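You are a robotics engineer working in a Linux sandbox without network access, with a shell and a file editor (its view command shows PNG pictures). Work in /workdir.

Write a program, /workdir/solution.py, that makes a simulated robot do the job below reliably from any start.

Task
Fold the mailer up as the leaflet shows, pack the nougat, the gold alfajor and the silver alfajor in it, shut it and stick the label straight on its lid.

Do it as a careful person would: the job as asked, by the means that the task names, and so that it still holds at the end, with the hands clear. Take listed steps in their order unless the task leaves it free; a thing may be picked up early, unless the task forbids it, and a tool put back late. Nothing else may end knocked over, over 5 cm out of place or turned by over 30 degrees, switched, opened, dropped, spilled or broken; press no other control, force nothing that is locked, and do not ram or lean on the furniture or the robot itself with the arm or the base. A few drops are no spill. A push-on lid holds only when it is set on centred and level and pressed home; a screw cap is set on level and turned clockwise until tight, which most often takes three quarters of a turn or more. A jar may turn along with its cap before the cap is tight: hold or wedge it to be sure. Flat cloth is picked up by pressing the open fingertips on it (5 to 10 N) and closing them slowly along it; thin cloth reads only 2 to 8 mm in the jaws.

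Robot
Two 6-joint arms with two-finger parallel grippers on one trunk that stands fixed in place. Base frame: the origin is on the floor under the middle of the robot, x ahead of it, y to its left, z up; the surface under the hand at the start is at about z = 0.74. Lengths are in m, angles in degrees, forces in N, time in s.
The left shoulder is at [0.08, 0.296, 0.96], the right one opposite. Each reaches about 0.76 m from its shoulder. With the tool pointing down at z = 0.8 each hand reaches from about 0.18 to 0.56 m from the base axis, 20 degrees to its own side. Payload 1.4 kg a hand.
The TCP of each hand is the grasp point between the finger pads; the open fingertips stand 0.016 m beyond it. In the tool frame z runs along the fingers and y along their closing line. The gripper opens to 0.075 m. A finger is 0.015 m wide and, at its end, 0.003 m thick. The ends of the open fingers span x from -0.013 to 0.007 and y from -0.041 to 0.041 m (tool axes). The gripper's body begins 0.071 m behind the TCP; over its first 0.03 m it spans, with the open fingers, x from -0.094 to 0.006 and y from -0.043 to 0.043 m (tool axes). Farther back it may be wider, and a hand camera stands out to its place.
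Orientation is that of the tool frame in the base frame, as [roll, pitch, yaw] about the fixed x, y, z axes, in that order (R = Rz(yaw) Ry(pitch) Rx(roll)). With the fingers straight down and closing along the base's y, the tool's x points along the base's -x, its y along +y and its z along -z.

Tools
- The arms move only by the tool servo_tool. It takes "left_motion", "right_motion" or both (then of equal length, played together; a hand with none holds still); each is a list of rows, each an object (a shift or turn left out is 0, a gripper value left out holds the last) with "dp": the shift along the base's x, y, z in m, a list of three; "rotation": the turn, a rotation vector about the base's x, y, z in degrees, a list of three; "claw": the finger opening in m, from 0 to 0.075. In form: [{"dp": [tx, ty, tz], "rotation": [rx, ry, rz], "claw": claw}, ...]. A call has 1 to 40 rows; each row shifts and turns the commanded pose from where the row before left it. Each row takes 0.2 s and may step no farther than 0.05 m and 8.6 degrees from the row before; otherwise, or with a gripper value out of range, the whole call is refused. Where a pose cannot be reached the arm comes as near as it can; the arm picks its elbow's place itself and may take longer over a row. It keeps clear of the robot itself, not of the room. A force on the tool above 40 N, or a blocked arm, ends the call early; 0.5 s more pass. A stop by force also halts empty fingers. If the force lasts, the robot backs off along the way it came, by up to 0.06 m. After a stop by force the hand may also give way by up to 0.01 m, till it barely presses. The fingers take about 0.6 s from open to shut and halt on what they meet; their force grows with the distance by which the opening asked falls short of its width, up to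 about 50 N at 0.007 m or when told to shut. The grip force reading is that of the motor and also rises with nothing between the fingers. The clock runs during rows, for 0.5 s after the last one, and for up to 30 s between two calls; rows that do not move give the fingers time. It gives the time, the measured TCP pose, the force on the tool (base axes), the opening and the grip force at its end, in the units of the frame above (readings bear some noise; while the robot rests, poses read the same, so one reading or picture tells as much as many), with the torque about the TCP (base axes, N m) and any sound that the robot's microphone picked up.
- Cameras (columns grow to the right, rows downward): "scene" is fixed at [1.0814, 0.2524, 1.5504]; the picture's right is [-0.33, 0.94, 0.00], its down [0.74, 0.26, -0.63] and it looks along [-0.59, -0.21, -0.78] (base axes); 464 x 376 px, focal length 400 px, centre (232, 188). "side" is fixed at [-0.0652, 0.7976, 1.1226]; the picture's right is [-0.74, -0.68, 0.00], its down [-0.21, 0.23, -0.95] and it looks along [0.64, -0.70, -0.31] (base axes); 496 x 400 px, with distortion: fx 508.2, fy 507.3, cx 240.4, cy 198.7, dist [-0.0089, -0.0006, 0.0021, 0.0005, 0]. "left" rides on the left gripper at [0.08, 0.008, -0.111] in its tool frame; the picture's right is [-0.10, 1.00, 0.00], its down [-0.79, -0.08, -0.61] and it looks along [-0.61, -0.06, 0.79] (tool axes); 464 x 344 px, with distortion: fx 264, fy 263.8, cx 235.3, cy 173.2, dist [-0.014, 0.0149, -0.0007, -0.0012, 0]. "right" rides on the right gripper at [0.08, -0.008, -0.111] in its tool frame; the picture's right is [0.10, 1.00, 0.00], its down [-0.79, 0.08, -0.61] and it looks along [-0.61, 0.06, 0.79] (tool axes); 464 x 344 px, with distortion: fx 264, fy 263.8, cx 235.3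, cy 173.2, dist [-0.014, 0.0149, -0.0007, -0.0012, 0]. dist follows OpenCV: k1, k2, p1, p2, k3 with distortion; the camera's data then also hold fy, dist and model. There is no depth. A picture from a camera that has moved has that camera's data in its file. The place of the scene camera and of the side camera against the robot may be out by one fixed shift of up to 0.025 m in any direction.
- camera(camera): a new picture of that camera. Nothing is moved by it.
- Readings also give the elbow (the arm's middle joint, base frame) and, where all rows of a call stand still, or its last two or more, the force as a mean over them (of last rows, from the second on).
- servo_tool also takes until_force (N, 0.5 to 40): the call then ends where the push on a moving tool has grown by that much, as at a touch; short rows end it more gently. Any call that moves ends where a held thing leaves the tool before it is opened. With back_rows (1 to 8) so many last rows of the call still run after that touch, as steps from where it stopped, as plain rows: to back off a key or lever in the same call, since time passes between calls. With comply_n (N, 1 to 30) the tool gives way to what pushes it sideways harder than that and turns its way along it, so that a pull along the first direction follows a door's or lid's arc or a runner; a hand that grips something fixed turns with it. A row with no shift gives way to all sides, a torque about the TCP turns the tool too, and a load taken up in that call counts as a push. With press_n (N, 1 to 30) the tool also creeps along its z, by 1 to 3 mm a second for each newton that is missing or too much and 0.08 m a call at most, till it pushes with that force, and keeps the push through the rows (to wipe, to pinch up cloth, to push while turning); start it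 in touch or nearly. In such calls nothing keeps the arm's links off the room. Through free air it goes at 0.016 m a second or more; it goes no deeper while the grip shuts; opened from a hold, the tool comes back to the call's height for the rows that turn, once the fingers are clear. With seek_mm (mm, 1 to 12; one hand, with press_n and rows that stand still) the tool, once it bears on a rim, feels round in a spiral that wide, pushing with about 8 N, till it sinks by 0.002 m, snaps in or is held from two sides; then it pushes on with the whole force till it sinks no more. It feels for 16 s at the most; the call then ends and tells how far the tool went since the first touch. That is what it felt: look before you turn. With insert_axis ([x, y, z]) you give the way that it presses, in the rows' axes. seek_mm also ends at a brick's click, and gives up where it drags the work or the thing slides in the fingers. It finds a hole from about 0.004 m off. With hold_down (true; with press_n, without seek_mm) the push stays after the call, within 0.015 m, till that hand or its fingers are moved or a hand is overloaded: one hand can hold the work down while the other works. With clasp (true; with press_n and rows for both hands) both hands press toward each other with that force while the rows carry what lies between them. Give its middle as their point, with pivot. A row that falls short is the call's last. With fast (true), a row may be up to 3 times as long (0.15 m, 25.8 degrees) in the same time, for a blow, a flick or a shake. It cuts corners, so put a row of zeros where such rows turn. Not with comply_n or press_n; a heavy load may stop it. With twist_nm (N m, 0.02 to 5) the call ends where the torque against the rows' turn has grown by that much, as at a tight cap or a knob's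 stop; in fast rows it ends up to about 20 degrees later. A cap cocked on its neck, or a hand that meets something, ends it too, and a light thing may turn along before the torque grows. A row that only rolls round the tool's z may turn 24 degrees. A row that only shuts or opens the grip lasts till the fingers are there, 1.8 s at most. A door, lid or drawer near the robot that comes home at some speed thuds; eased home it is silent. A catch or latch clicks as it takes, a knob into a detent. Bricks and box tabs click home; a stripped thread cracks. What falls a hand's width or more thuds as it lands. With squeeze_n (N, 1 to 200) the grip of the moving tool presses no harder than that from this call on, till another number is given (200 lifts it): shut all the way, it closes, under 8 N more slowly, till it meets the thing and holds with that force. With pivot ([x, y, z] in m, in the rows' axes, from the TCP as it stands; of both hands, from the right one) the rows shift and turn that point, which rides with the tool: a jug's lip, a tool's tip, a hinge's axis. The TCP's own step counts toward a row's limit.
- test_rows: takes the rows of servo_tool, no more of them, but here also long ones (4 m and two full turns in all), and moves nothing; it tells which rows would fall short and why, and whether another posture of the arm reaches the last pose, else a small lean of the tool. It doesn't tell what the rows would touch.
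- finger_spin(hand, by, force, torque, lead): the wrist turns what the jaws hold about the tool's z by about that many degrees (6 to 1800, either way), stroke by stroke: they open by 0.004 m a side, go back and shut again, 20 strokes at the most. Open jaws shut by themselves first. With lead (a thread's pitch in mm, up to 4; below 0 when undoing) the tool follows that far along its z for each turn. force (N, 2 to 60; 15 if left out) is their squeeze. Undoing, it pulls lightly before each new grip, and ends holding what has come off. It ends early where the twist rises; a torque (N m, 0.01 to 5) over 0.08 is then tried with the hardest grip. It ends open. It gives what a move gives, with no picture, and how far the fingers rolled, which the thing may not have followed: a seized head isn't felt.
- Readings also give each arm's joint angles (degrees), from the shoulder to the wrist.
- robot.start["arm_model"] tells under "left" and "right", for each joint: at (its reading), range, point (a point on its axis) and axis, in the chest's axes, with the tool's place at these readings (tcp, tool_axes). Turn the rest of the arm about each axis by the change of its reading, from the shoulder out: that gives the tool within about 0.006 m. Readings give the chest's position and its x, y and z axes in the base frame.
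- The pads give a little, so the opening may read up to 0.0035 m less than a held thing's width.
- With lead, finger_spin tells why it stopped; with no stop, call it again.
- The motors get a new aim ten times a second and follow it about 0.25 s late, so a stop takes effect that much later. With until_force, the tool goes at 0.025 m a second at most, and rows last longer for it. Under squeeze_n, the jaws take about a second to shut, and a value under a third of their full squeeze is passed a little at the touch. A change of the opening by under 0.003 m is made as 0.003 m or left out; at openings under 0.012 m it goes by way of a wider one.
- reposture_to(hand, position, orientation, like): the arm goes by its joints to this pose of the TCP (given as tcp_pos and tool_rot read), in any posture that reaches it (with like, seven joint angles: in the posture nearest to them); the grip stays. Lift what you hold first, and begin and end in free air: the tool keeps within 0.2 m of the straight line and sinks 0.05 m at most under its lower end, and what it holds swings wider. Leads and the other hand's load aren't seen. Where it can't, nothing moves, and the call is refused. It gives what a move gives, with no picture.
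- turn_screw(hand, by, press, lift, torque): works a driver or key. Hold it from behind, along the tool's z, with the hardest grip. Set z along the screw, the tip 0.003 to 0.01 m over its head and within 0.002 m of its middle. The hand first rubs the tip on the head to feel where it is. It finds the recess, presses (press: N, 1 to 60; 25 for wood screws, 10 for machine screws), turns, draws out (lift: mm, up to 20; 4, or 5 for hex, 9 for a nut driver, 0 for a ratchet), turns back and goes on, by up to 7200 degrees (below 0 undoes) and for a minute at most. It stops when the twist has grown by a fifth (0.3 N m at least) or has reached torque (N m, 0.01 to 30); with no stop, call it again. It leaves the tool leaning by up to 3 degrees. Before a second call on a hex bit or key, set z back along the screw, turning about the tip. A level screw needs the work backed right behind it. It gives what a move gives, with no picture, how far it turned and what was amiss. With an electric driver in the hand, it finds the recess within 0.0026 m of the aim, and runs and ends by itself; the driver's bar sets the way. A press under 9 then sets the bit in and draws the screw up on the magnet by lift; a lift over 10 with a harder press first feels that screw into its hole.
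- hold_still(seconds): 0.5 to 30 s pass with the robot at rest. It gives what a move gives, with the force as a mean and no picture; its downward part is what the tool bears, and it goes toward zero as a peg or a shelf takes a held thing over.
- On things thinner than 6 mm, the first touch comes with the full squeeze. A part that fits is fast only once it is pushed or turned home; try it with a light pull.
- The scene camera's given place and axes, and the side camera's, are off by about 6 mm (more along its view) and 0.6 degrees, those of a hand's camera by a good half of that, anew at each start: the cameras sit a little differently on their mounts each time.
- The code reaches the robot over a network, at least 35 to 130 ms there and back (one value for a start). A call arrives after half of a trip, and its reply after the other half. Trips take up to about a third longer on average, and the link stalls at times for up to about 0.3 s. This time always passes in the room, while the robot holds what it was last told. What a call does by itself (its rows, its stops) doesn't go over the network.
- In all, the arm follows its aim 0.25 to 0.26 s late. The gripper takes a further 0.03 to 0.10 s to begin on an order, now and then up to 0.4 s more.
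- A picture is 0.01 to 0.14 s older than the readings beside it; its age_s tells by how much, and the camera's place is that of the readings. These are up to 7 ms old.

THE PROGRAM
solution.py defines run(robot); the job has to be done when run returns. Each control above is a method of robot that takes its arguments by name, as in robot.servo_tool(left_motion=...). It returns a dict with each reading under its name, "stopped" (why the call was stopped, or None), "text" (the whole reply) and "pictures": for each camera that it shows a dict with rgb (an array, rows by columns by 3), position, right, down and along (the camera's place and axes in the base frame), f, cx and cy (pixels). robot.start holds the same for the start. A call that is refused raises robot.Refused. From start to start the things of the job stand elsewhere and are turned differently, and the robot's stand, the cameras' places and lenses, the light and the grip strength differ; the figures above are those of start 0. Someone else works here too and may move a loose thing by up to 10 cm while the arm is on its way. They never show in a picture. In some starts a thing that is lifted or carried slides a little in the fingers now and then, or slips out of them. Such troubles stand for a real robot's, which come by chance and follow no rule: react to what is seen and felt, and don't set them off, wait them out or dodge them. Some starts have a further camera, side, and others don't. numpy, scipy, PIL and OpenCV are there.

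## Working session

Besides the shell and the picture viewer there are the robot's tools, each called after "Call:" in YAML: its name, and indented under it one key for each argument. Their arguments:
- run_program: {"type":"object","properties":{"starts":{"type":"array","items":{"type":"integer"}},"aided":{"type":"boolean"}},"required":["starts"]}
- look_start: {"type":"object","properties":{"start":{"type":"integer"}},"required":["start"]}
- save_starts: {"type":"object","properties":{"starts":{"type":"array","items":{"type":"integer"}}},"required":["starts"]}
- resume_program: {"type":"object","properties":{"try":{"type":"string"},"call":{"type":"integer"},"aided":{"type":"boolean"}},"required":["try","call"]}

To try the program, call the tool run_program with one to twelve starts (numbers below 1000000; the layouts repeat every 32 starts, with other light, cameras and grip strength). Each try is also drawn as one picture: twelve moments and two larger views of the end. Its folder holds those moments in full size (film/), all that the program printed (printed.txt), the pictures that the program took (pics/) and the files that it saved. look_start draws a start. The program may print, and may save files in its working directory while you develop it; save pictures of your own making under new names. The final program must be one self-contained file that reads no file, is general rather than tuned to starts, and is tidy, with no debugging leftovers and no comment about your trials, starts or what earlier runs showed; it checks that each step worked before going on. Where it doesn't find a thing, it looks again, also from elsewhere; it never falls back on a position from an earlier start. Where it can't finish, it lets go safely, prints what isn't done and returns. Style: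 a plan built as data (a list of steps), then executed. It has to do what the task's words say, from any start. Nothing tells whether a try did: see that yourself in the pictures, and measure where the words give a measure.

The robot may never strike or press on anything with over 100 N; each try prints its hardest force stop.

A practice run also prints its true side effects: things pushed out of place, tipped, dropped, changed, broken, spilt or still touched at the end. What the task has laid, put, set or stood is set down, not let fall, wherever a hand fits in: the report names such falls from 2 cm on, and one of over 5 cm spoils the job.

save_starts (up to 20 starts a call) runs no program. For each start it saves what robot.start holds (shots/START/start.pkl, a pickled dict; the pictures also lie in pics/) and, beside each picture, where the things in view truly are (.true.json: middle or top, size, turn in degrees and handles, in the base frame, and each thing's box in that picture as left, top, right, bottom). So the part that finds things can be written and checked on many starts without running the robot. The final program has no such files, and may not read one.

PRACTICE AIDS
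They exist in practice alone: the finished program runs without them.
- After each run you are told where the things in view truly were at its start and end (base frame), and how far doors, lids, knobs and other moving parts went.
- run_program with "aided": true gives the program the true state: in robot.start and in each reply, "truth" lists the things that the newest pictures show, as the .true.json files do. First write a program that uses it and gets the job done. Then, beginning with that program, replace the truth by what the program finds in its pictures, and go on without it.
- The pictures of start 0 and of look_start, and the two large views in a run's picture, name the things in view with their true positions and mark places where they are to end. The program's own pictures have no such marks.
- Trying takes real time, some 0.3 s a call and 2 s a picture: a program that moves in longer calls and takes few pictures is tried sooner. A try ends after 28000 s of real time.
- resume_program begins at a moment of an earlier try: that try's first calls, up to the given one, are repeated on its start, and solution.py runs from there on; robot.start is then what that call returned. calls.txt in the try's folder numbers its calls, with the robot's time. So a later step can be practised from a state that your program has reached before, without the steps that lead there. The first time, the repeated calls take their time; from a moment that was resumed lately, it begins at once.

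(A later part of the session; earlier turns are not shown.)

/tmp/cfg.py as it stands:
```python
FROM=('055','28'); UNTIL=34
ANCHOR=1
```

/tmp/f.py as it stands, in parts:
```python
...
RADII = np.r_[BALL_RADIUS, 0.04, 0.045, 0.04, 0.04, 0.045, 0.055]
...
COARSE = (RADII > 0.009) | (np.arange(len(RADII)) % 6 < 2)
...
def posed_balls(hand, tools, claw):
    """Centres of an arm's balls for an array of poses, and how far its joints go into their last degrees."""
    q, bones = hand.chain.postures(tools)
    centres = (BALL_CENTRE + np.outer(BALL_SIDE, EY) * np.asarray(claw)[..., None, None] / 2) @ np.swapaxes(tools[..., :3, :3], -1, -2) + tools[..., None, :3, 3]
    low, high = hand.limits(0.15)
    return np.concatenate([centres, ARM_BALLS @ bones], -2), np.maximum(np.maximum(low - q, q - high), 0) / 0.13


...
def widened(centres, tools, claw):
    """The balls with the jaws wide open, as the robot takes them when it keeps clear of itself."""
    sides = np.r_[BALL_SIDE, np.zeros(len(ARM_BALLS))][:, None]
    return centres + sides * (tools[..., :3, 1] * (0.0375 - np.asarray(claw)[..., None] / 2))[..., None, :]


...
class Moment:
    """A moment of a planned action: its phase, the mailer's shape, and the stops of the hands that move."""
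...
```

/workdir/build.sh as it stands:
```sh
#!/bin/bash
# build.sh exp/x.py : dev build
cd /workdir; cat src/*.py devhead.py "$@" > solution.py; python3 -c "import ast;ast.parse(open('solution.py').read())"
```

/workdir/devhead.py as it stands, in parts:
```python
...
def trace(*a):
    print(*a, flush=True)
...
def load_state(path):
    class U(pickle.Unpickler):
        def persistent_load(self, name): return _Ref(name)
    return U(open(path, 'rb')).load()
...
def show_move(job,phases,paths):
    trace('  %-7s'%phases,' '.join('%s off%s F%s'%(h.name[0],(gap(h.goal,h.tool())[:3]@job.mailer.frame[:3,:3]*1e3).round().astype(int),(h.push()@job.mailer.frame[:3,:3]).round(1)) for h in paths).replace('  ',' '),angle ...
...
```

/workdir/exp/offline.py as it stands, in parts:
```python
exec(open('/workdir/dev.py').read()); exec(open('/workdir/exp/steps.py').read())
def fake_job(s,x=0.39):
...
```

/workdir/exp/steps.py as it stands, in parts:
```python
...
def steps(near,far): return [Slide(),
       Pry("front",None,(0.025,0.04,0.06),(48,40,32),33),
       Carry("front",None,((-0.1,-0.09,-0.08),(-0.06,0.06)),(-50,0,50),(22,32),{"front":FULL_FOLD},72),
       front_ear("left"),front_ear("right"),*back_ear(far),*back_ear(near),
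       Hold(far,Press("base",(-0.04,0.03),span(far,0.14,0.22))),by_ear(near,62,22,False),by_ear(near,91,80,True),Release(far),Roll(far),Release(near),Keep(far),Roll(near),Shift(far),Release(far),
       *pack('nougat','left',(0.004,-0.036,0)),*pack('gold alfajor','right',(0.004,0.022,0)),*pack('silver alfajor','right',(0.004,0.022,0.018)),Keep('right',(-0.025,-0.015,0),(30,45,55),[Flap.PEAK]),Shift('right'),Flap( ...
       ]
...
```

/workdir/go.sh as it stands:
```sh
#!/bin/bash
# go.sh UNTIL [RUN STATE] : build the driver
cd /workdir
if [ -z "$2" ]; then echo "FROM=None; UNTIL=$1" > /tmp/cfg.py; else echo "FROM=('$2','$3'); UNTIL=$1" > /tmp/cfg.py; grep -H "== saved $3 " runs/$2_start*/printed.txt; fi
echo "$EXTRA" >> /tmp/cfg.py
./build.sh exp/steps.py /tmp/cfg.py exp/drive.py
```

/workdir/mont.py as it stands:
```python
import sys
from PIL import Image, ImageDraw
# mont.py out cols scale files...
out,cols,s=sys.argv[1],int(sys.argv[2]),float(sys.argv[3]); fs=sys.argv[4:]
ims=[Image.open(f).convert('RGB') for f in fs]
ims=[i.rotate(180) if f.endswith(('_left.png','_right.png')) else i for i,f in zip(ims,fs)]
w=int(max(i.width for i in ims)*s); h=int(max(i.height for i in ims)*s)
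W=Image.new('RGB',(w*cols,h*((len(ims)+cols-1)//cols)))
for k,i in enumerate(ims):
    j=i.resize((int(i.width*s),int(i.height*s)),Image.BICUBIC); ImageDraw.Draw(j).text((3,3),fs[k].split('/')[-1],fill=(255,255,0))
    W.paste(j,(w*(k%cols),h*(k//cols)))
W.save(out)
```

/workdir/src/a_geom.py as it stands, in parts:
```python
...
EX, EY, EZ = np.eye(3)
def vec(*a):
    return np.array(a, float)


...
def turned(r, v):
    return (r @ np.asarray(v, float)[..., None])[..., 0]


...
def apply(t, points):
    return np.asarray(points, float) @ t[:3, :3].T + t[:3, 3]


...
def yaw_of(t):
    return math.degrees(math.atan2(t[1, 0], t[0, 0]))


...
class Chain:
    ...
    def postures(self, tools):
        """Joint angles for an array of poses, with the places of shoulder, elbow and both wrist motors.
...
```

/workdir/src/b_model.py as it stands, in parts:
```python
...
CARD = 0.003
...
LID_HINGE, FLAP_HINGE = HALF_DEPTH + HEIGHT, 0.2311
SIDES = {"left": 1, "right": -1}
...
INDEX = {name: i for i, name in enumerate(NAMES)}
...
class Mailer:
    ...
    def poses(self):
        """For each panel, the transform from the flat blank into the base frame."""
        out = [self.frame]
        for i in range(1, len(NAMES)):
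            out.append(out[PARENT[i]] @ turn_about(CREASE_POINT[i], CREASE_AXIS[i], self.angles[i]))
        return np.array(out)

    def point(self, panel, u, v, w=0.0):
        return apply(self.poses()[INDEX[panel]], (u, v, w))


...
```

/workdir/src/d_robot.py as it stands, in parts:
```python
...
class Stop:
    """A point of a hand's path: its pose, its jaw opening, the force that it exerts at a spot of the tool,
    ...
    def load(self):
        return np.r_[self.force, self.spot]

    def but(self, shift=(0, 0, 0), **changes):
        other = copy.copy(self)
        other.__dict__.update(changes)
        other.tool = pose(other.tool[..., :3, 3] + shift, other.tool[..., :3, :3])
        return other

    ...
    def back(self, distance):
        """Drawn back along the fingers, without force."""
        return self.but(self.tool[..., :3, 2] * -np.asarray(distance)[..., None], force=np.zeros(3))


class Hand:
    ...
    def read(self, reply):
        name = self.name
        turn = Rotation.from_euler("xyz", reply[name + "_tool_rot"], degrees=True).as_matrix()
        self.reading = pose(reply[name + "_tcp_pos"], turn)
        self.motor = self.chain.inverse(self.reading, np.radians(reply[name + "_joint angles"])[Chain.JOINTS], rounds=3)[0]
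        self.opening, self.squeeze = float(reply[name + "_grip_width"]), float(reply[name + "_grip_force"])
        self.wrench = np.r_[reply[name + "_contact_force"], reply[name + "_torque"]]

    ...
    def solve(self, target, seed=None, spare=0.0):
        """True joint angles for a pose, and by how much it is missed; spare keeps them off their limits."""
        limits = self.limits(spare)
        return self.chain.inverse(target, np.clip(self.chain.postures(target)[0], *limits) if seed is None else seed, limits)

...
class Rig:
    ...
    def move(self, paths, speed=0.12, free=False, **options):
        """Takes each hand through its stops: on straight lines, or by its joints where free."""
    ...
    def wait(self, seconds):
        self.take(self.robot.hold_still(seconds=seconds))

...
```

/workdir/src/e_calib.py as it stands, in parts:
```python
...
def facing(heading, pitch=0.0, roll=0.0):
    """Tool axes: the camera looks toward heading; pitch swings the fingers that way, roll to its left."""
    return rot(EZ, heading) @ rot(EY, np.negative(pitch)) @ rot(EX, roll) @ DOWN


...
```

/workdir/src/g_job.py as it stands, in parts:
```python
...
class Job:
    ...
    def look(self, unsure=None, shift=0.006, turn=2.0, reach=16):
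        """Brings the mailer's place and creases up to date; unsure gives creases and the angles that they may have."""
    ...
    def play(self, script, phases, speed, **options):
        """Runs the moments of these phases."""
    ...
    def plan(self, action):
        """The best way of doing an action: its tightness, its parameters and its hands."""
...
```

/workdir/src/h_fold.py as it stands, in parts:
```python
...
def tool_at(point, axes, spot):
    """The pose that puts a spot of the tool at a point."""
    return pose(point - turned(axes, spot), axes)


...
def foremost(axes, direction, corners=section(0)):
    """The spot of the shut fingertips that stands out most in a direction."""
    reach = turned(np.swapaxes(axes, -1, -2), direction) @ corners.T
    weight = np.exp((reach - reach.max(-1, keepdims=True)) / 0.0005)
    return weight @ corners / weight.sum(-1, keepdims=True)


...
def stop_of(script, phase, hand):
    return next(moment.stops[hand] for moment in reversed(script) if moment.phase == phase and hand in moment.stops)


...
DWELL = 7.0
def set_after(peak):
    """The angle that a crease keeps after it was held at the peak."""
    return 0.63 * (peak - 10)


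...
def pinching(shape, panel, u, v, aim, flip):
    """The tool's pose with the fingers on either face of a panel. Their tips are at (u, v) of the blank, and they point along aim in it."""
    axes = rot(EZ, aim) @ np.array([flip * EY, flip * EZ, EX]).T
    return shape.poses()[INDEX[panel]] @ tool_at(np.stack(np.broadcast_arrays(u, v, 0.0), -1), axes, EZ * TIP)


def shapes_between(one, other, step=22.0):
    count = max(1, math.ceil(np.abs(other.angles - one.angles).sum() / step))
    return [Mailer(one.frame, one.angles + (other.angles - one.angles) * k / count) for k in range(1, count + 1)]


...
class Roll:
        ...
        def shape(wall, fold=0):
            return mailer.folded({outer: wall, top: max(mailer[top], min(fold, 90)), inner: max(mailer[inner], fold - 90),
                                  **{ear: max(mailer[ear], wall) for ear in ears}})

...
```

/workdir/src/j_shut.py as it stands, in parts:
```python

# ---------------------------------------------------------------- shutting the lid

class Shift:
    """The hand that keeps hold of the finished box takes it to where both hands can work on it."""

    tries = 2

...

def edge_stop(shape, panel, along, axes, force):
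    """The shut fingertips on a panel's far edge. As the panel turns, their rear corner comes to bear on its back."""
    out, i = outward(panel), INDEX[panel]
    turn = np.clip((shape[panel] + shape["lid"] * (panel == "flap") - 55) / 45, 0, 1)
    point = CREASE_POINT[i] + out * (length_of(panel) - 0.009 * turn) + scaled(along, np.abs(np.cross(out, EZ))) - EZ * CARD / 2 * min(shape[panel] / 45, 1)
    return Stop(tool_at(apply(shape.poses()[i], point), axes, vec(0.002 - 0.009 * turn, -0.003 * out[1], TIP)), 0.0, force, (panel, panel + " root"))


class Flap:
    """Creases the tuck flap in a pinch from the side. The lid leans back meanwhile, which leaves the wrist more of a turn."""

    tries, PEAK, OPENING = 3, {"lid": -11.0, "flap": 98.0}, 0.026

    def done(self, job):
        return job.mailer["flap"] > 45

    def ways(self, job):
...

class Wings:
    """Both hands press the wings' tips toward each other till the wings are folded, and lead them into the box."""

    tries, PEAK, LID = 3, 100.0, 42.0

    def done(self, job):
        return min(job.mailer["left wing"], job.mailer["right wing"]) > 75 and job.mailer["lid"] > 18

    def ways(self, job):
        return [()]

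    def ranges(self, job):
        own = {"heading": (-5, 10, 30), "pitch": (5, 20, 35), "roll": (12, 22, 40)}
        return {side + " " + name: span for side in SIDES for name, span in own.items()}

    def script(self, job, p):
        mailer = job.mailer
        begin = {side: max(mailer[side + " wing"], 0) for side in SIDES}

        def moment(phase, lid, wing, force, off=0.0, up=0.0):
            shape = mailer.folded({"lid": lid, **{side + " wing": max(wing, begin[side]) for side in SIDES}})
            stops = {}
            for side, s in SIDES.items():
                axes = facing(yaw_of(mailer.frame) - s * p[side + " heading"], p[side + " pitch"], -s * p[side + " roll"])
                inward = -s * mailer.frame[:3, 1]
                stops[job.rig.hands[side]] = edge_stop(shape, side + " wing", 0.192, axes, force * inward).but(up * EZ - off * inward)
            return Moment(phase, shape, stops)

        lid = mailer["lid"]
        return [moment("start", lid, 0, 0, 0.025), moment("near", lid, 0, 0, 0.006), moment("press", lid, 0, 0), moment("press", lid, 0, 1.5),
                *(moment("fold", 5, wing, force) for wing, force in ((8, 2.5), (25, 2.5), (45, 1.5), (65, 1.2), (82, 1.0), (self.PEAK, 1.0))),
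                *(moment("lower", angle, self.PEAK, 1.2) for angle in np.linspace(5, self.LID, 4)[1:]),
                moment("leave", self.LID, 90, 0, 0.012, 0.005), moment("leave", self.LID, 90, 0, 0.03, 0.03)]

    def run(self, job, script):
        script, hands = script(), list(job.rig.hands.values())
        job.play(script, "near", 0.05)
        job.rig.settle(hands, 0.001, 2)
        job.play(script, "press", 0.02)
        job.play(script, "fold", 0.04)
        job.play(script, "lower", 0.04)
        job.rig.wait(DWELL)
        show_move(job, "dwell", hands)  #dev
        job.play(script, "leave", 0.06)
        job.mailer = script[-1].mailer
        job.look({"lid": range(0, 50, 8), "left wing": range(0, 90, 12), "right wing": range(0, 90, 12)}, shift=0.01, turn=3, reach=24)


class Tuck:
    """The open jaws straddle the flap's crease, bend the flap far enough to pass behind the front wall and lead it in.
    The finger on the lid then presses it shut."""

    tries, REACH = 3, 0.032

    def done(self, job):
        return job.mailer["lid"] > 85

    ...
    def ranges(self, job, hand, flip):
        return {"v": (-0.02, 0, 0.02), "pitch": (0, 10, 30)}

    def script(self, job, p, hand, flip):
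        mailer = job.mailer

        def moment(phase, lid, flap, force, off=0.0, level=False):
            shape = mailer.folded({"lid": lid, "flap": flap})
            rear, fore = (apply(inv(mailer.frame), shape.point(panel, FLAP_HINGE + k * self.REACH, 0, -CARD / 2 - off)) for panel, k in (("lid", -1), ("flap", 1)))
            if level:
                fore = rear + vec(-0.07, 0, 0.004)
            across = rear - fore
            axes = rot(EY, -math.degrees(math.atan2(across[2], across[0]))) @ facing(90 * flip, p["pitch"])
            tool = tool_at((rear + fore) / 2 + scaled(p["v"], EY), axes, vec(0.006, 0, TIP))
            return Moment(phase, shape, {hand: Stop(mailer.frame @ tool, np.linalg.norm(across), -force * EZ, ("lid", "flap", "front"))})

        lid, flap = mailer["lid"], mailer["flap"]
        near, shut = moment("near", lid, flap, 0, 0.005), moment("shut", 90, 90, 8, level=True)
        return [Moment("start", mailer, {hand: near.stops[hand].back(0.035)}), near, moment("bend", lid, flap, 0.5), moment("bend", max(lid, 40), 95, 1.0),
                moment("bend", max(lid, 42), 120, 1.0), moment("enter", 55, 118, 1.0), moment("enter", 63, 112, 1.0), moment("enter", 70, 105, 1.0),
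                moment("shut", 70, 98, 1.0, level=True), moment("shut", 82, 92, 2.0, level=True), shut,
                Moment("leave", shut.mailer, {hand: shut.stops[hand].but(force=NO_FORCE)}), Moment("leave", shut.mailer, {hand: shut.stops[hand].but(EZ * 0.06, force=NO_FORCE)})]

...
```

View /workdir/v/m.png

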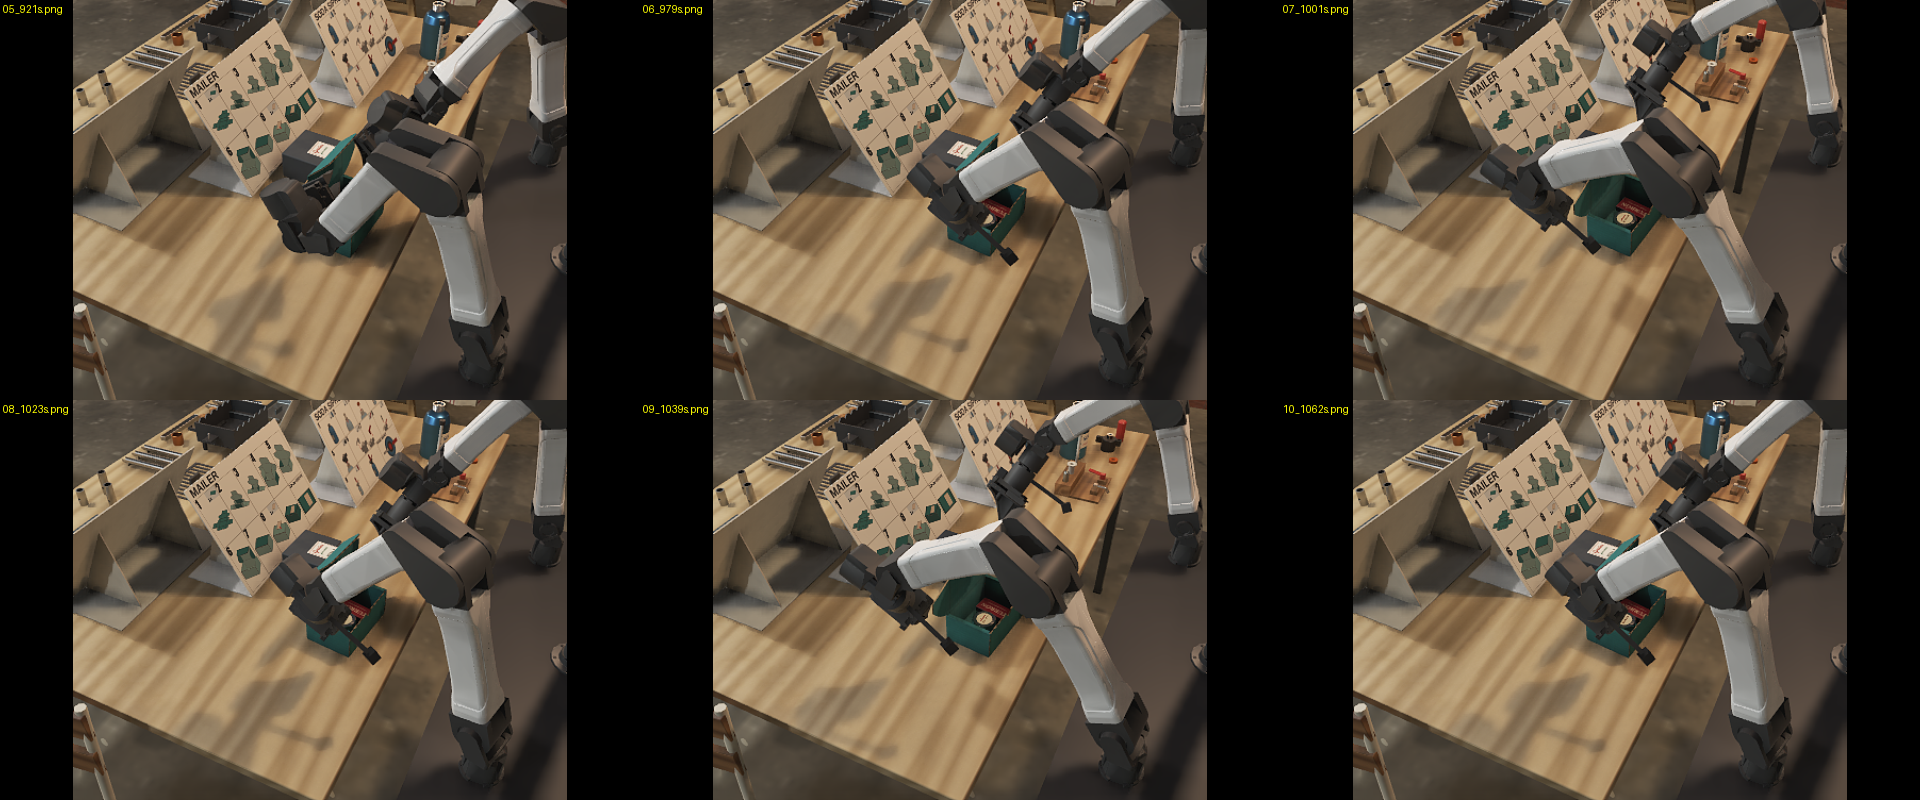

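```bash
cd /workdir
python3 - <<'E'
s=open('src/j_shut.py').read()
a=s.index('def edge_stop'); b=s.index('class Flap:')
s=s[:a]+s[b:]
a=s.index('class Wings:'); b=s.index('class Tuck:')
new='''class Wings:
    """Each hand pinches a wing. Together they fold them and lead them into the box."""

    tries, PEAK, LID, OPENING = 3, 94.0, 35.0, 0.024

    def done(self, job):
        return min(job.mailer["left wing"], job.mailer["right wing"]) > 75 and job.mailer["lid"] > 18

    def ways(self, job):
        return [()]

    def ranges(self, job):
        return {"u": (0.185, 0.192, 0.2), "v": (0.108, 0.115, 0.12), "aim": (100, 180)}

    def script(self, job, p):
        mailer = job.mailer

        def moment(phase, shape, claw=0.0, force=0.0, back=0.0):
            stops = {}
            for side, s in SIDES.items():
                tool = pinching(shape, side + " wing", p["u"], s * p["v"], -s * p["aim"], -s)
                foot = turned(np.swapaxes(tool[..., :3, :3], -1, -2), shape.point("lid", LID_HINGE, s * 0.0723) - tool[..., :3, 3])
                stops[job.rig.hands[side]] = Stop(tool, claw, touch=(side + " wing", side + " wing root"), spot=foot).back(back).but(force=-force * EZ)
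            return Moment(phase, shape, stops)

        folded = mailer.folded({"lid": 0, "left wing": self.PEAK, "right wing": self.PEAK})
        entered = folded.folded({"lid": self.LID, "left wing": 90, "right wing": 90})
        return [moment("start", mailer, self.OPENING, back=0.04), moment("around", mailer, self.OPENING), moment("shut", mailer),
                *(moment("fold", shape, force=1) for shape in shapes_between(mailer, folded, 50)),
                moment("lower", folded.folded({"lid": 20}), force=2), moment("lower", entered, force=2), moment("ease", entered),
                moment("leave", entered, 0.016), moment("leave", entered, 0.016, back=0.04)]

    def run(self, job, script):
        script, rig, hands = script(), job.rig, list(job.rig.hands.values())
        job.play(script, "around", 0.06)
        job.play(script, "shut", 0.02)
        rig.wait(0.6)
        trace("  opening", [hand.opening for hand in hands])  #dev
        if all(0.001 < hand.opening < 0.005 for hand in hands):
            job.play(script, "fold", 0.08)
            job.play(script, "lower", 0.05)
            rig.wait(DWELL)
            show_move(job, "dwell", hands)  #dev
            job.play(script, "ease leave", 0.05)
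            job.mailer = script[-1].mailer
        else:
            rig.move({hand: [stop_of(script, "around", hand), script[0].stops[hand]] for hand in hands}, 0.08)
        job.look({"lid": range(0, 50, 8), "left wing": range(0, 90, 12), "right wing": range(0, 90, 12)}, shift=0.01, turn=3, reach=24)


'''
open('src/j_shut.py','w').write(s[:a]+new+s[b:])
E
cat > exp/s2.py <<'E'
exec(open('/workdir/exp/offline.py').read().split("if __name__")[0])
d=load_state('/workdir/runs/058_start14/state_32.pkl'); job=d['obj']
class R: n=0
job.rig.robot=R()
for flap in (45,58):
  job.mailer=job.mailer.folded({'flap':flap})
  for L in (25,35,45):
    a=Wings(); a.LID=L; job.plan(a)
E
python3 exp/s2.py
```

```text
PLAN Wings  [] cost 9.68 worst 2.08 1 u=0.19 v=0.116 aim=123 call 0
  key fold ['left', 'right'] [(0.0, 0), (0.0, 0), (0.0, 0), (0.0, 0), (0.25, 4), (0.25, 7), (2.08, 36)] []
PLAN Wings  [] cost 18.19 worst 2.17 1 u=0.186 v=0.12 aim=135 call 0
  key fold ['left', 'right'] [(0.0, 0), (0.0, 0), (0.0, 0), (0.0, 0), (0.68, 37), (0.68, 36), (2.17, 36)] ['l:flap', 'r:flap']
PLAN Wings  [] cost 32.35 worst 2.00 1 u=0.2 v=0.113 aim=145 call 0
  key fold ['left', 'right'] [(0.0, 0), (0.0, 0), (0.0, 0), (0.0, 0), (1.14, 23), (1.14, 22), (2.0, 36)] ['l:flap', 'r:flap']
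PLAN Wings  [] cost 13.23 worst 2.11 1 u=0.199 v=0.12 aim=122 call 0
  key fold ['left', 'right'] [(0.0, 0), (0.0, 0), (0.0, 0), (0.0, 0), (0.55, 29), (0.55, 28), (2.11, 36)] []
PLAN Wings  [] cost 26.35 worst 2.18 1 u=0.198 v=0.12 aim=134 call 0
  key fold ['left', 'right'] [(0.0, 0), (0.0, 0), (0.0, 0), (0.0, 0), (1.04, 23), (1.04, 22), (2.18, 36)] ['l:flap', 'r:flap']
PLAN Wings  [] cost 31.99 worst 2.06 1 u=0.19 v=0.12 aim=146 call 0
  key fold ['left', 'right'] [(0.0, 0), (0.0, 0), (0.0, 0), (0.0, 0), (1.08, 23), (1.08, 22), (2.06, 36)] ['l:flap', 'r:flap']
```

```bash
cd /workdir; cat > exp/s3.py <<'E'
exec(open('/workdir/exp/offline.py').read().split("if __name__")[0])
d=load_state('/workdir/runs/058_start14/state_32.pkl'); job=d['obj']
print(np.nonzero(COARSE)[0][30:], len(RADII))
a=Wings()
for aim in (125,140,155):
  for m in a.script(job,dict(u=0.195,v=0.118,aim=aim)):
    W=[widened(posed_balls(h,s.tool,s.claw)[0],s.tool,s.claw) for h,s in m.stops.items()]
    D=np.linalg.norm(W[0][:,None]-W[1][None],axis=2)-RADII[:,None]-RADII[None]
    i,j=np.unravel_index(D.argmin(),D.shape)
    print(aim,m.phase,round(m.mailer['left wing']),round(m.mailer['lid']),i,j,D.min().round(3),W[0][i],W[1][j],[np.degrees(h.chain.postures(s.tool)[0]).round() for h,s in m.stops.items()][0])
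E
python3 exp/s3.py | grep -v "leave\|shut\|around\|ease"
```

```text
[48 49 50 51 52 53 54 55 56 57 58 59] 60
125 start 0 -1 1 0 0.293 [0.453  0.1463 0.9126] [ 0.437  -0.1498  0.9126] [  4.  41.  71.  68.  35. -89.]
125 fold 24 -1 1 0 0.189 [0.4354 0.0952 0.8899] [ 0.425  -0.0971  0.8899] [ 11.  21. 112.  12.  46. -43.]
125 fold 47 0 35 34 0.135 [0.4092 0.0797 1.0014] [ 0.4006 -0.0789  1.0014] [ 19.  10. 129. -11.  68. -16.]
125 fold 71 0 35 34 0.07 [0.4106 0.047  1.0011] [ 0.4055 -0.0465  1.0011] [ 31.   8. 133. -15.  97.   5.]
125 fold 94 0 54 54 -0.034 [0.357  0.0303 1.0785] [ 0.352  -0.0156  1.0743] [ 42.  14. 123.  -3. 124.  29.]
125 lower 94 20 54 54 -0.011 [0.2756 0.0462 1.0239] [ 0.2714 -0.0231  1.021 ] [ 50.  21. 144. -52. 137.  19.]
125 lower 90 35 35 34 0.022 [0.3257 0.0276 0.9317] [ 0.3233 -0.018   0.9317] [  52.   46.  150. -105.  139.    1.]
140 start 0 -1 35 34 0.237 [0.4447 0.129  1.0324] [ 0.4306 -0.1317  1.0324] [ 10.  40.  65.  70.  50. -81.]
140 fold 24 -1 35 34 0.141 [0.4318 0.0815 1.0018] [ 0.4229 -0.0831  1.0018] [ 16.  25.  98.  32.  59. -46.]
140 fold 47 0 35 34 0.093 [0.4307 0.0574 1.0016] [ 0.4244 -0.059   1.0016] [ 22.  16. 112.  16.  75. -19.]
140 fold 71 0 35 34 0.049 [0.4392 0.0351 1.0013] [ 0.4353 -0.0378  1.0013] [ 30.  14. 115.  12.  95.   6.]
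140 fold 94 0 54 54 -0.033 [0.4088 0.0274 1.0922] [ 0.4026 -0.0186  1.0887] [ 38.  19. 107.  22. 113.  32.]
140 lower 94 20 54 54 -0.027 [0.3194 0.0357 1.0517] [ 0.3142 -0.0163  1.047 ] [ 46.  14. 134. -17. 128.  29.]
140 lower 90 35 54 54 0.016 [0.2642 0.0599 1.0058] [ 0.2583 -0.036   1.0033] [ 50.  24. 149. -61. 134.  16.]
155 start 0 -1 35 34 0.159 [0.4426 0.0901 1.0306] [ 0.4327 -0.0928  1.0306] [ 17.  43.  55.  77.  65. -75.]
155 fold 24 -1 35 34 0.086 [0.4422 0.0533 0.9941] [ 0.4362 -0.0561  0.9941] [ 21.  33.  81.  50.  71. -46.]
155 fold 47 0 35 34 0.051 [0.4514 0.0357 0.9938] [ 0.4474 -0.0397  0.9938] [ 25.  26.  91.  40.  81. -19.]
155 fold 71 0 35 34 0.029 [0.4669 0.0236 0.9934] [ 0.464  -0.0293  0.9934] [30. 25. 94. 37. 93.  6.]
155 fold 94 0 54 54 -0.026 [0.4638 0.0277 1.0933] [ 0.4567 -0.0254  1.0912] [ 34.  28.  88.  43. 104.  32.]
155 lower 94 20 54 54 -0.029 [0.3693 0.0321 1.0695] [ 0.3628 -0.0186  1.0655] [ 41.  15. 120.   8. 117.  33.]
155 lower 90 35 54 54 -0.008 [0.308  0.0462 1.034 ] [ 0.3015 -0.0256  1.0298] [ 46.  15. 139. -25. 126.  25.]
```

```bash
cd /workdir; python3 - <<'E'
s=open('src/j_shut.py').read()
a=s.index('class Wings:'); b=s.index('class Tuck:')
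new='''WINGS = tuple(side + " wing" for side in SIDES)


class Wings:
    """Each hand pinches a wing, and together they crease them."""

    tries, PEAK, OPENING = 3, 85.0, 0.024

    def done(self, job):
        return min(job.mailer[wing] for wing in WINGS) > 30

    def ways(self, job):
        return [()]

    def ranges(self, job):
        return {side + " " + name: span for side in SIDES for name, span in {"u": (0.185, 0.19, 0.196), "aim": (105, 170)}.items()}

    def script(self, job, p):
        mailer = job.mailer

        def moment(phase, shape, claw=0.0, back=0.0):
            return Moment(phase, shape, {job.rig.hands[side]: Stop(pinching(shape, side + " wing", p[side + " u"], s * 0.114, -s * p[side + " aim"], -s), claw,
                                                                   touch=(side + " wing", side + " wing root")).back(back) for side, s in SIDES.items()})

        peak, rest = (mailer.folded({"lid": 0, **dict.fromkeys(WINGS, angle)}) for angle in (self.PEAK, set_after(self.PEAK)))
        return [moment("start", mailer, self.OPENING, 0.04), moment("around", mailer, self.OPENING), moment("shut", mailer),
                *(moment("fold", shape) for shape in shapes_between(mailer, peak, 50)), *(moment("ease", shape) for shape in shapes_between(peak, rest, 50)),
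                moment("leave", rest, self.OPENING), moment("leave", rest, self.OPENING, 0.04)]

    def run(self, job, script):
        script, rig, hands = script(), job.rig, list(job.rig.hands.values())
        job.play(script, "around", 0.06)
        job.play(script, "shut", 0.02)
        rig.wait(0.6)
        trace("  opening", [hand.opening for hand in hands])  #dev
        if all(0.001 < hand.opening < 0.005 for hand in hands):
            job.play(script, "fold", 0.08)
            rig.wait(LONG_DWELL)
            show_move(job, "dwell", hands)  #dev
            job.play(script, "ease", 0.1)
            job.play(script, "leave", 0.05)
            job.mailer = script[-1].mailer
        else:
            rig.move({hand: [stop_of(script, "around", hand), script[0].stops[hand]] for hand in hands}, 0.08)
        job.look(dict.fromkeys(WINGS, range(0, 70, 10)), shift=0.01, turn=3, reach=24)


class Enter:
    """A fingertip of each hand presses a wing in, and together they lower the lid till the wings are well inside the walls."""

    tries, PEAK, LID = 3, 98.0, 48.0

    def done(self, job):
        return min(job.mailer[wing] for wing in WINGS) > 72 and job.mailer["lid"] > 18

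    def ways(self, job):
        return [()]

    def ranges(self, job):
        return {"heading": (-5, 10, 30), "pitch": (5, 20, 35), "roll": (12, 22, 42)}

    def script(self, job, p):
        mailer = job.mailer

        def moment(phase, lid, wing, force, off=0.0):
            shape, stops = mailer.folded({"lid": lid, **{name: max(wing, mailer[name]) for name in WINGS}}), {}
            for side, s in SIDES.items():
                axes = facing(yaw_of(mailer.frame) - s * p["heading"], p["pitch"], -s * p["roll"])
                panel = shape.poses()[INDEX[side + " wing"]]
                spot = foremost(axes, panel[:3, 2])
                stops[job.rig.hands[side]] = Stop(tool_at(apply(panel, (0.196, s * 0.112, -CARD / 2 - off)), axes, spot), 0.0,
                                                  -s * force * mailer.frame[:3, 1], (side + " wing", side + " wing root"), spot)
            return Moment(phase, shape, stops)

        lid = mailer["lid"]
        return [moment("start", lid, 0, 0, 0.025), moment("near", lid, 0, 0, 0.006), moment("fold", lid, 0, 0),
                *(moment("fold", 3, wing, force) for wing, force in ((60, 0.5), (80, 1.2), (self.PEAK, 1.6))),
                *(moment("lower", angle, self.PEAK, 1.6) for angle in np.linspace(3, self.LID, 4)[1:]),
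                moment("leave", self.LID, 90, 0, 0.012), moment("leave", self.LID - 12, 90, 0, 0.035)]

    def run(self, job, script):
        script, hands = script(), list(job.rig.hands.values())
        job.play(script, "near", 0.05)
        job.play(script, "fold", 0.04)
        job.play(script, "lower", 0.04)
        job.rig.wait(LONG_DWELL)
        show_move(job, "dwell", hands)  #dev
        job.play(script, "leave", 0.06)
        job.mailer = script[-1].mailer
        job.look({"lid": range(0, 50, 8), **dict.fromkeys(WINGS, range(30, 90, 12))}, shift=0.01, turn=3, reach=24)


'''
s=s[:a]+new+s[b:]
s=s.replace('''            rig.wait(DWELL)
            show_move(job, "dwell", [hand])  #dev
            job.play(script, "ease", 0.1)''','''            rig.wait(LONG_DWELL)
            show_move(job, "dwell", [hand])  #dev
            job.play(script, "ease", 0.1)''')
s=s.replace('''shutting the lid

''','''shutting the lid

LONG_DWELL = 14.0


''',1)
open('src/j_shut.py','w').write(s)
s=open('exp/steps.py').read()
s=s.replace("Wings(),Tuck()","Wings(),Enter(),Tuck()")
open('exp/steps.py','w').write(s)
s=open('exp/offline.py').read()
s=s.replace("if __name__","""def dry2(job,acts):
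    class R: n=0
    if job.rig.robot is None: job.rig.robot=R()
    for a in acts:
        if isinstance(a,Release): job.kept.remove(job.rig.hands[a.side]); continue
        worst,p,way=job.plan(a)
        for m in a.script(job,p,*way):
            if m.phase=='later': continue
            job.mailer=m.mailer
            for h,st in m.stops.items(): h.motor=h.solve(st.tool)[0]-h.offset; h.goal=st.tool; h.claw=float(st.claw); h.load=st.load(); h.touch=st.touch
        if getattr(a,'keep',0) or isinstance(a,(Keep,Hold)): job.kept.append(way[0])
if __name__""")
open('exp/offline.py','w').write(s)
E
cat > exp/s2.py <<'E'
exec(open('/workdir/exp/offline.py').read().split("if __name__")[0])
d=load_state('/workdir/runs/058_start14/state_32.pkl'); job=d['obj']
dry2(job,[Wings(),Enter(),Tuck()])
E
python3 exp/s2.py
```

```text
PLAN Wings  [] cost 2.02 worst 0.25 1 left u=0.191 left aim=113 right u=0.191 right aim=113 call 0
PLAN Enter  [] cost 0.34 worst 0.10 1 heading=2.28 pitch=20.9 roll=37.3 call 0
PLAN Tuck  ['right', 1] cost 104.61 worst 8.38 2 v=-0.02 pitch=30 call 0
  key start ['right'] [(8.38, 2), (0.0, 0), (0.0, 0)] []
```

```bash
cd /workdir; python3 - <<'E'
s=open('src/j_shut.py').read()
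s=s.replace('''            if level:
                fore = rear + vec(-0.07, 0, 0.004)
            across = rear - fore
''','''            if level:
                fore = rear + vec(-0.07, 0, 0.004)
            rear[2] = max(rear[2], fore[2] - 0.2 * (rear[0] - fore[0]))
            across = rear - fore
''')
s=s.replace('''"pitch": (0, 10, 30)}

    def script(self, job, p, hand, flip):
        mailer = job.mailer

        def moment(phase, lid, flap, force, off=0.0, level''','''"pitch": (0, 10, 40)}

    def script(self, job, p, hand, flip):
        mailer = job.mailer

        def moment(phase, lid, flap, force, off=0.0, level''')
s=s.replace('''moment("bend", lid, flap, 0.5), moment("bend", max(lid, 40), 95, 1.0),
                moment("bend", max(lid, 42), 120, 1.0),''','''moment("bend", lid, flap, 0.5), moment("bend", max(lid, 40), flap + 15, 1.0),
                moment("bend", max(lid, 44), 95, 1.0), moment("bend", max(lid, 44), 120, 1.0),''')
open('src/j_shut.py','w').write(s)
E
cat >> exp/s2.py <<'E'
for lid in (20,30):
  job.mailer=job.mailer.folded({'lid':lid,'flap':44}); job.plan(Tuck())
E
python3 exp/s2.py; ./go.sh 35 058 32
```

```text
PLAN Wings  [] cost 2.02 worst 0.25 1 left u=0.191 left aim=113 right u=0.191 right aim=113 call 0
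PLAN Enter  [] cost 0.34 worst 0.10 1 heading=2.28 pitch=20.9 roll=37.3 call 0
PLAN Tuck  ['right', 1] cost 0.20 worst 0.06 1 v=-0.000749 pitch=27.8 call 0
PLAN Tuck  ['right', 1] cost 0.46 worst 0.09 1 v=-0.000486 pitch=36.6 call 0
PLAN Tuck  ['right', 1] cost 0.30 worst 0.06 1 v=-0.000553 pitch=31.6 call 0
runs/058_start14/printed.txt:== saved 32 call 457 sim 921 real 84 {'reposture_to': [1, 1, 0, 870], 'servo_tool': [16, 56, 0, 44], 'camera': [15, 10, 15, 0], 'hold_still': [1, 11, 0, 8]}
```

Call:
resume_program:
  try: "058_start14"
  call: 457
  aided: true

```text
start 14: the program ran to its end; ended at 1093 s after 54 calls; force stops 0; side effects: none; picture: runs/059_start14/film.png
truly, at the start (base frame, m): mailer middle [0.456, 0.097, 0.741], turned -85.0 degrees; nougat middle [0.643, 0.29, 0.748], turned -30.0 degrees; mailer inside top [0.46, 0.097, 0.743], turned -85.0 degrees; gold alfajor middle [0.465, -0.243, 0.749], turned -52.0 degrees; silver alfajor middle [0.514, -0.333, 0.749], turned 104.0 degrees; label middle [0.549, -0.16, 0.815], turned -93.0 degrees; mailer front wall middle [0.366, 0.089, 0.741], turned to -0.0 degrees (shut 90.0, open 0.0); mailer left front ear middle [0.358, 0.193, 0.741], turned to -0.0 degrees (shut 90.0, open 0.0); mailer right inner wall middle [0.473, -0.102, 0.741], turned to 0.0 degrees (shut 90.0, open 0.0); mailer left outer wall middle [0.445, 0.216, 0.741], turned to -0.0 degrees (shut 90.0, open 0.0); mailer right front ear middle [0.376, -0.015, 0.741], turned to -0.0 degrees (shut 90.0, open 0.0); mailer right wall top middle [0.469, -0.063, 0.741], turned to 0.0 degrees (shut 90.0, open 0.0); mailer left wall top middle [0.442, 0.256, 0.741], turned to 0.0 degrees (shut 90.0,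 open 0.0); mailer right outer wall middle [0.466, -0.023, 0.741], turned to -0.0 degrees (shut 90.0, open 0.0); mailer left inner wall middle [0.439, 0.295, 0.741], turned to 0.0 degrees (shut 90.0, open 0.0); label feeder middle [0.59, -0.163, 0.777], turned -93.0 degrees
truly, at the end (base frame, m): mailer middle [0.479, -0.029, 0.741], turned -85.0 degrees; nougat middle [0.483, -0.072, 0.751], turned -1.0 degrees; mailer inside top [0.483, -0.028, 0.743], turned -85.0 degrees; gold alfajor middle [0.471, -0.011, 0.752], turned -80.0 degrees; silver alfajor middle [0.474, -0.012, 0.77], turned 99.0 degrees; label middle [0.549, -0.16, 0.815], turned -93.0 degrees; mailer left lid wing middle [0.504, 0.063, 0.866], turned to 51.8 degrees (shut 90.0, open 0.0); mailer right lid wing middle [0.524, -0.118, 0.866], turned to 40.6 degrees (shut 90.0, open 0.0); mailer right wall top middle [0.486, -0.109, 0.815], turned to 88.2 degrees (shut 90.0, open 0.0); mailer left wall top middle [0.472, 0.051, 0.815], turned to 89.9 degrees (shut 90.0, open 0.0); mailer right front ear middle [0.456, -0.111, 0.777], turned to 89.5 degrees (shut 90.0, open 0.0); mailer left outer wall middle [0.472, 0.055, 0.778], turned to 89.6 degrees (shut 90.0, open 0.0); mailer right outer wall middle [0.487, -0.112, 0.778], turned to 89.6 degrees (shut 90.0, open 0.0); mailer right inner wall middle [0.486, -0.105, 0.779], turned to 91.2 degrees (shut 90.0, open 0.0); mailer left inner wall middle [0.473, 0.047, 0.779], turned to 89.6 degrees (shut 90.0, open 0.0); mailer left back ear middle [0.503, 0.054, 0.777], turned to 89.5 degrees (shut 90.0, open 0.0)
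truly, parts that move: mailer front wall turns from 90 (shut) to 0 (open) degrees: -0 at the start, -0 to 89.6 on the way, 89.6 at the end; mailer left front ear turns from 90 (shut) to 0 (open) degrees: -0 at the start, -0 to 89.5 on the way, 89.5 at the end; mailer right inner wall turns from 90 (shut) to 0 (open) degrees: 0 at the start, 0 to 91.2 on the way, 91.2 at the end; mailer left outer wall turns from 90 (shut) to 0 (open) degrees: -0 at the start, -0 to 89.6 on the way, 89.6 at the end; mailer right front ear turns from 90 (shut) to 0 (open) degrees: -0 at the start, -0 to 89.5 on the way, 89.5 at the end; mailer right wall top turns from 90 (shut) to 0 (open) degrees: 0 at the start, 0 to 89.8 on the way, 88.2 at the end; mailer left wall top turns from 90 (shut) to 0 (open) degrees: 0 at the start, 0 to 90.2 on the way, 89.9 at the end; mailer right outer wall turns from 90 (shut) to 0 (open) degrees: -0 at the start, -0 to 89.9 on the way, 89.6 at the end
3
  fold    l off[2 2 1] F[-0.3 -2.4 -0.9] r off[ 0 -1 2] F[ 0.2 2.3 -1. ] Llidw91 lid5 Rlidw90 flap44 M[0.429, -0.011, 0.741] -3
  lower   l off[-1 -1 2] F[-0. -1.4 -0.8] r off[-2 1 3] F[ 0.7 2.2 -1.4] Llidw85 lid4 Rlidw83 M[0.431, -0.011, 0.741] -1
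  dwell   l off[-1 -2 1] F[-0.4 -0.7 -0. ] r off[-2 3 2] F[ 0.1 1. -0.4] Llidw86 lid4 Rlidw84 M[0.431, -0.011, 0.741] -1
  leave   l off[-1 1 1] F[ 0.3 -0.6 -1. ] r off[-1 1 0] F[-0.1 -0.3 0.6] Llidw52 lid1 Rlidw52 M[0.431, -0.011, 0.741] -1
  look [(90, 133), (212, 265), (170, 212)] err 0.3 -0.3 -0.2 lid 7/1 flap 46/? Lo 95/90 Llidw 75/52 Rt 86/89 Rlidw 77/52
PLAN Enter  [] cost 0.35 worst 0.10 1 heading=2.08 pitch=20.5 roll=37.3 call 485
  look [(112, 127), (161, 201), (146, 204)] err -0.5 -1.0 -0.3 b 85/? lid 6/? flap 47/45 Lo 95/90 Llidw 74/45 Rlidw 77/51
  near    l off[-1 1 1] F[ 0.5 -0.4 -0.4] r off[-1 1 4] F[ 0.2 0.3 -1.3] Llidw52 lid-1 Rlidw48 flap45 M[0.479, -0.017, 0.741] -7
  fold    l off[-2 -7 4] F[-0. -0.  0.1] r off[-3 5 4] F[ 0.2 0.6 -0.7] Llidw52 lid-1 Rlidw48 flap45 M[0.479, -0.017, 0.741] -7
  lower   l off[-3 -5 3] F[ 0. -0.1 -0.1] r off[-1 7 6] F[ 0.1 0.3 -0.2] Llidw52 Rlidw48 M[0.48, -0.017, 0.742] -6
  dwell   l off[-5 -6 1] F[-0.3 0.7 0.7] r off[-1 7 5] F[-0.4 -0.3 0.4] Llidw52 Rlidw47 M[0.48, -0.017, 0.742] -6
  leave   l off[-2 -1 0] F[-0.1 0.4 -0.2] r off[-1 1 1] F[ 0. -0.1 0. ] Llidw52 Rlidw41 M[0.48, -0.017, 0.741] -6
  look [(105, 141), (241, 314), (207, 285)] err -0.9 -0.2 0.4 f 94/? b 85/? lid 6/? flap 48/? Lo 97/90 Llidw 29/52 Rlidw 76/41
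PLAN Enter  [] cost 0.35 worst 0.09 1 heading=1.89 pitch=20.9 roll=37.3 call 498
  look [(90, 137), (69, 153), (63, 152)] err -0.3 -1.9 -0.0 f 95/? b 86/? lid 5/-2 flap 48/45 Lo 97/90 Llidw 32/52 Rlidw 76/33
  near    l off[-1 0 0] F[ 0.3 -0.2 -0. ] r off[-1 -1 3] F[ 0.1 0.5 -1.5] Llidw52 lid-2 Rlidw38 flap45 M[0.487, -0.019, 0.741] 0
  fold    l off[1 2 3] F[ 0.4 -2.6 -1.3] r off[-3 6 2] F[0.3 0.1 0.3] Llidw89 lid2 Rlidw41 flap45 M[0.485, -0.021, 0.742] 1
  lower   l off[-2 -3 2] F[-0.2 -0.8 0.1] r off[3 6 7] F[ 0.2 0.8 -0.8] Llidw81 lid3 Rlidw39 M[0.479, -0.029, 0.742] 5
  dwell   l off[-2 -4 1] F[-0.6 0.  0.7] r off[3 7 6] F[-0.5 0.1 -0.3] Llidw81 lid3 Rlidw38 M[0.479, -0.029, 0.741] 5
  leave   l off[0 0 1] F[-0. -0.1 -0.9] r off[-1 1 1] F[-0.1 -0.3 0.5] Llidw52 lid1 Rlidw41 M[0.479, -0.029, 0.741] 5
  look [(74, 118), (200, 233), (121, 192)] err 2.2 0.0 0.1 f 96/? lid 6/? flap 47/? Lo 96/90 Llidw 80/52 Rlidw 44/41
UNFINISHED 33 not done
```

```bash
cd /workdir; head -18 runs/059_start14/printed.txt | cut -c1-220; ls runs/059_start14/pics/*.png | xargs -n1 basename | tr '\n' ' '; python3 mont.py v/m.png 3 1.3 $(ls runs/059_start14/pics/*.png | sed -n '4,15p')
```

```text
PLAN Wings  [] cost 2.02 worst 0.25 1 left u=0.191 left aim=113 right u=0.191 right aim=113 call 457
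  look [(103, 208), (148, 180), (133, 160)] err -0.8 -1.9 0.1 flap 50/44
  around  l off[-1 1 0] F[ 0.3 -0.5 -0.4] r off[-2 0 -1] F[-0.1 0.1 -0.2] Llidw1 lid-1 flap44 M[0.429, -0.009, 0.741] -4
  shut    l off[0 1 0] F[ 0.2 -0.5 -0.4] r off[-2 0 0] F[-0.1 0.1 -0.3] lid-1 flap44 M[0.429, -0.009, 0.742] -4
  opening [0.002, 0.002]
  fold    l off[0 3 2] F[-0.1 -0.2 -0.6] r off[1 0 4] F[ 0.3 -0.2 -0.3] Llidw84 Rlidw85 flap44 M[0.434, -0.009, 0.742] -2
  dwell   l off[1 2 3] F[ 0.3 -0.5 -0.6] r off[1 0 4] F[ 1.1 0.3 -0.6] Llidw84 Rlidw85 flap44 M[0.434, -0.009, 0.742] -3
  ease    l off[0 2 2] F[ 2.7 -2.5 -2. ] r off[ 1 -1 3] F[ 3.3 2.7 -2.5] Llidw47 lid-1 Rlidw48 flap44 M[0.432, -0.01, 0.742] -3
  leave   l off[-1 1 2] F[ 3.1 -2.2 -2.1] r off[-2 0 0] F[ 1.  0.8 -0.5] Llidw47 lid-1 Rlidw48 flap44 M[0.432, -0.01, 0.741] -3
  look [(131, 206), (158, 207), (100, 172)] err 2.9 -0.1 -1.4 flap 47/44 Lo 94/90 Llidw 47/47 Rt 86/89 Rlidw 46/48
== saved 33 call 472 sim 978 real 152 {'servo_tool': [7, 43, 0, 962], 'camera': [6, 5, 6, 0], 'hold_still': [2, 20, 0, 16]}
PLAN Enter  [] cost 0.34 worst 0.10 1 heading=2.16 pitch=21.1 roll=37.3 call 472
  look [(144, 159), (117, 147), (104, 127)] err -0.3 -2.3 -0.6 flap 47/44 Llidw 45/47 Rt 86/89 Rlidw 44/48
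  near    l off[-1 0 2] F[ 0.5 -0.4 -0.4] r off[-2 -1 0] F[ 0.3 0.5 -0.5] Llidw47 lid-1 Rlidw48 flap44 M[0.432, -0.01, 0.741] -3
  fold    l off[2 2 1] F[-0.3 -2.4 -0.9] r off[ 0 -1 2] F[ 0.2 2.3 -1. ] Llidw91 lid5 Rlidw90 flap44 M[0.429, -0.011, 0.741] -3
  lower   l off[-1 -1 2] F[-0. -1.4 -0.8] r off[-2 1 3] F[ 0.7 2.2 -1.4] Llidw85 lid4 Rlidw83 M[0.431, -0.011, 0.741] -1
  dwell   l off[-1 -2 1] F[-0.4 -0.7 -0. ] r off[-2 3 2] F[ 0.1 1. -0.4] Llidw86 lid4 Rlidw84 M[0.431, -0.011, 0.741] -1
  leave   l off[-1 1 1] F[ 0.3 -0.6 -1. ] r off[-1 1 0] F[-0.1 -0.3 0.6] Llidw52 lid1 Rlidw52 M[0.431, -0.011, 0.741] -1
521_right.png 524_scene.png 525_left.png 526_right.png 534_scene.png 535_left.png 536_right.png 539_scene.png 540_left.png 541_right.png 547_scene.png 548_left.png 549_right.png 552_scene.png 553_left.png 554_right.png 560_scene.png 561_left.png 562_right.png 565_scene.png 566_left.png 567_right.png 573_scene.png 574_left.png 575_right.png 
```

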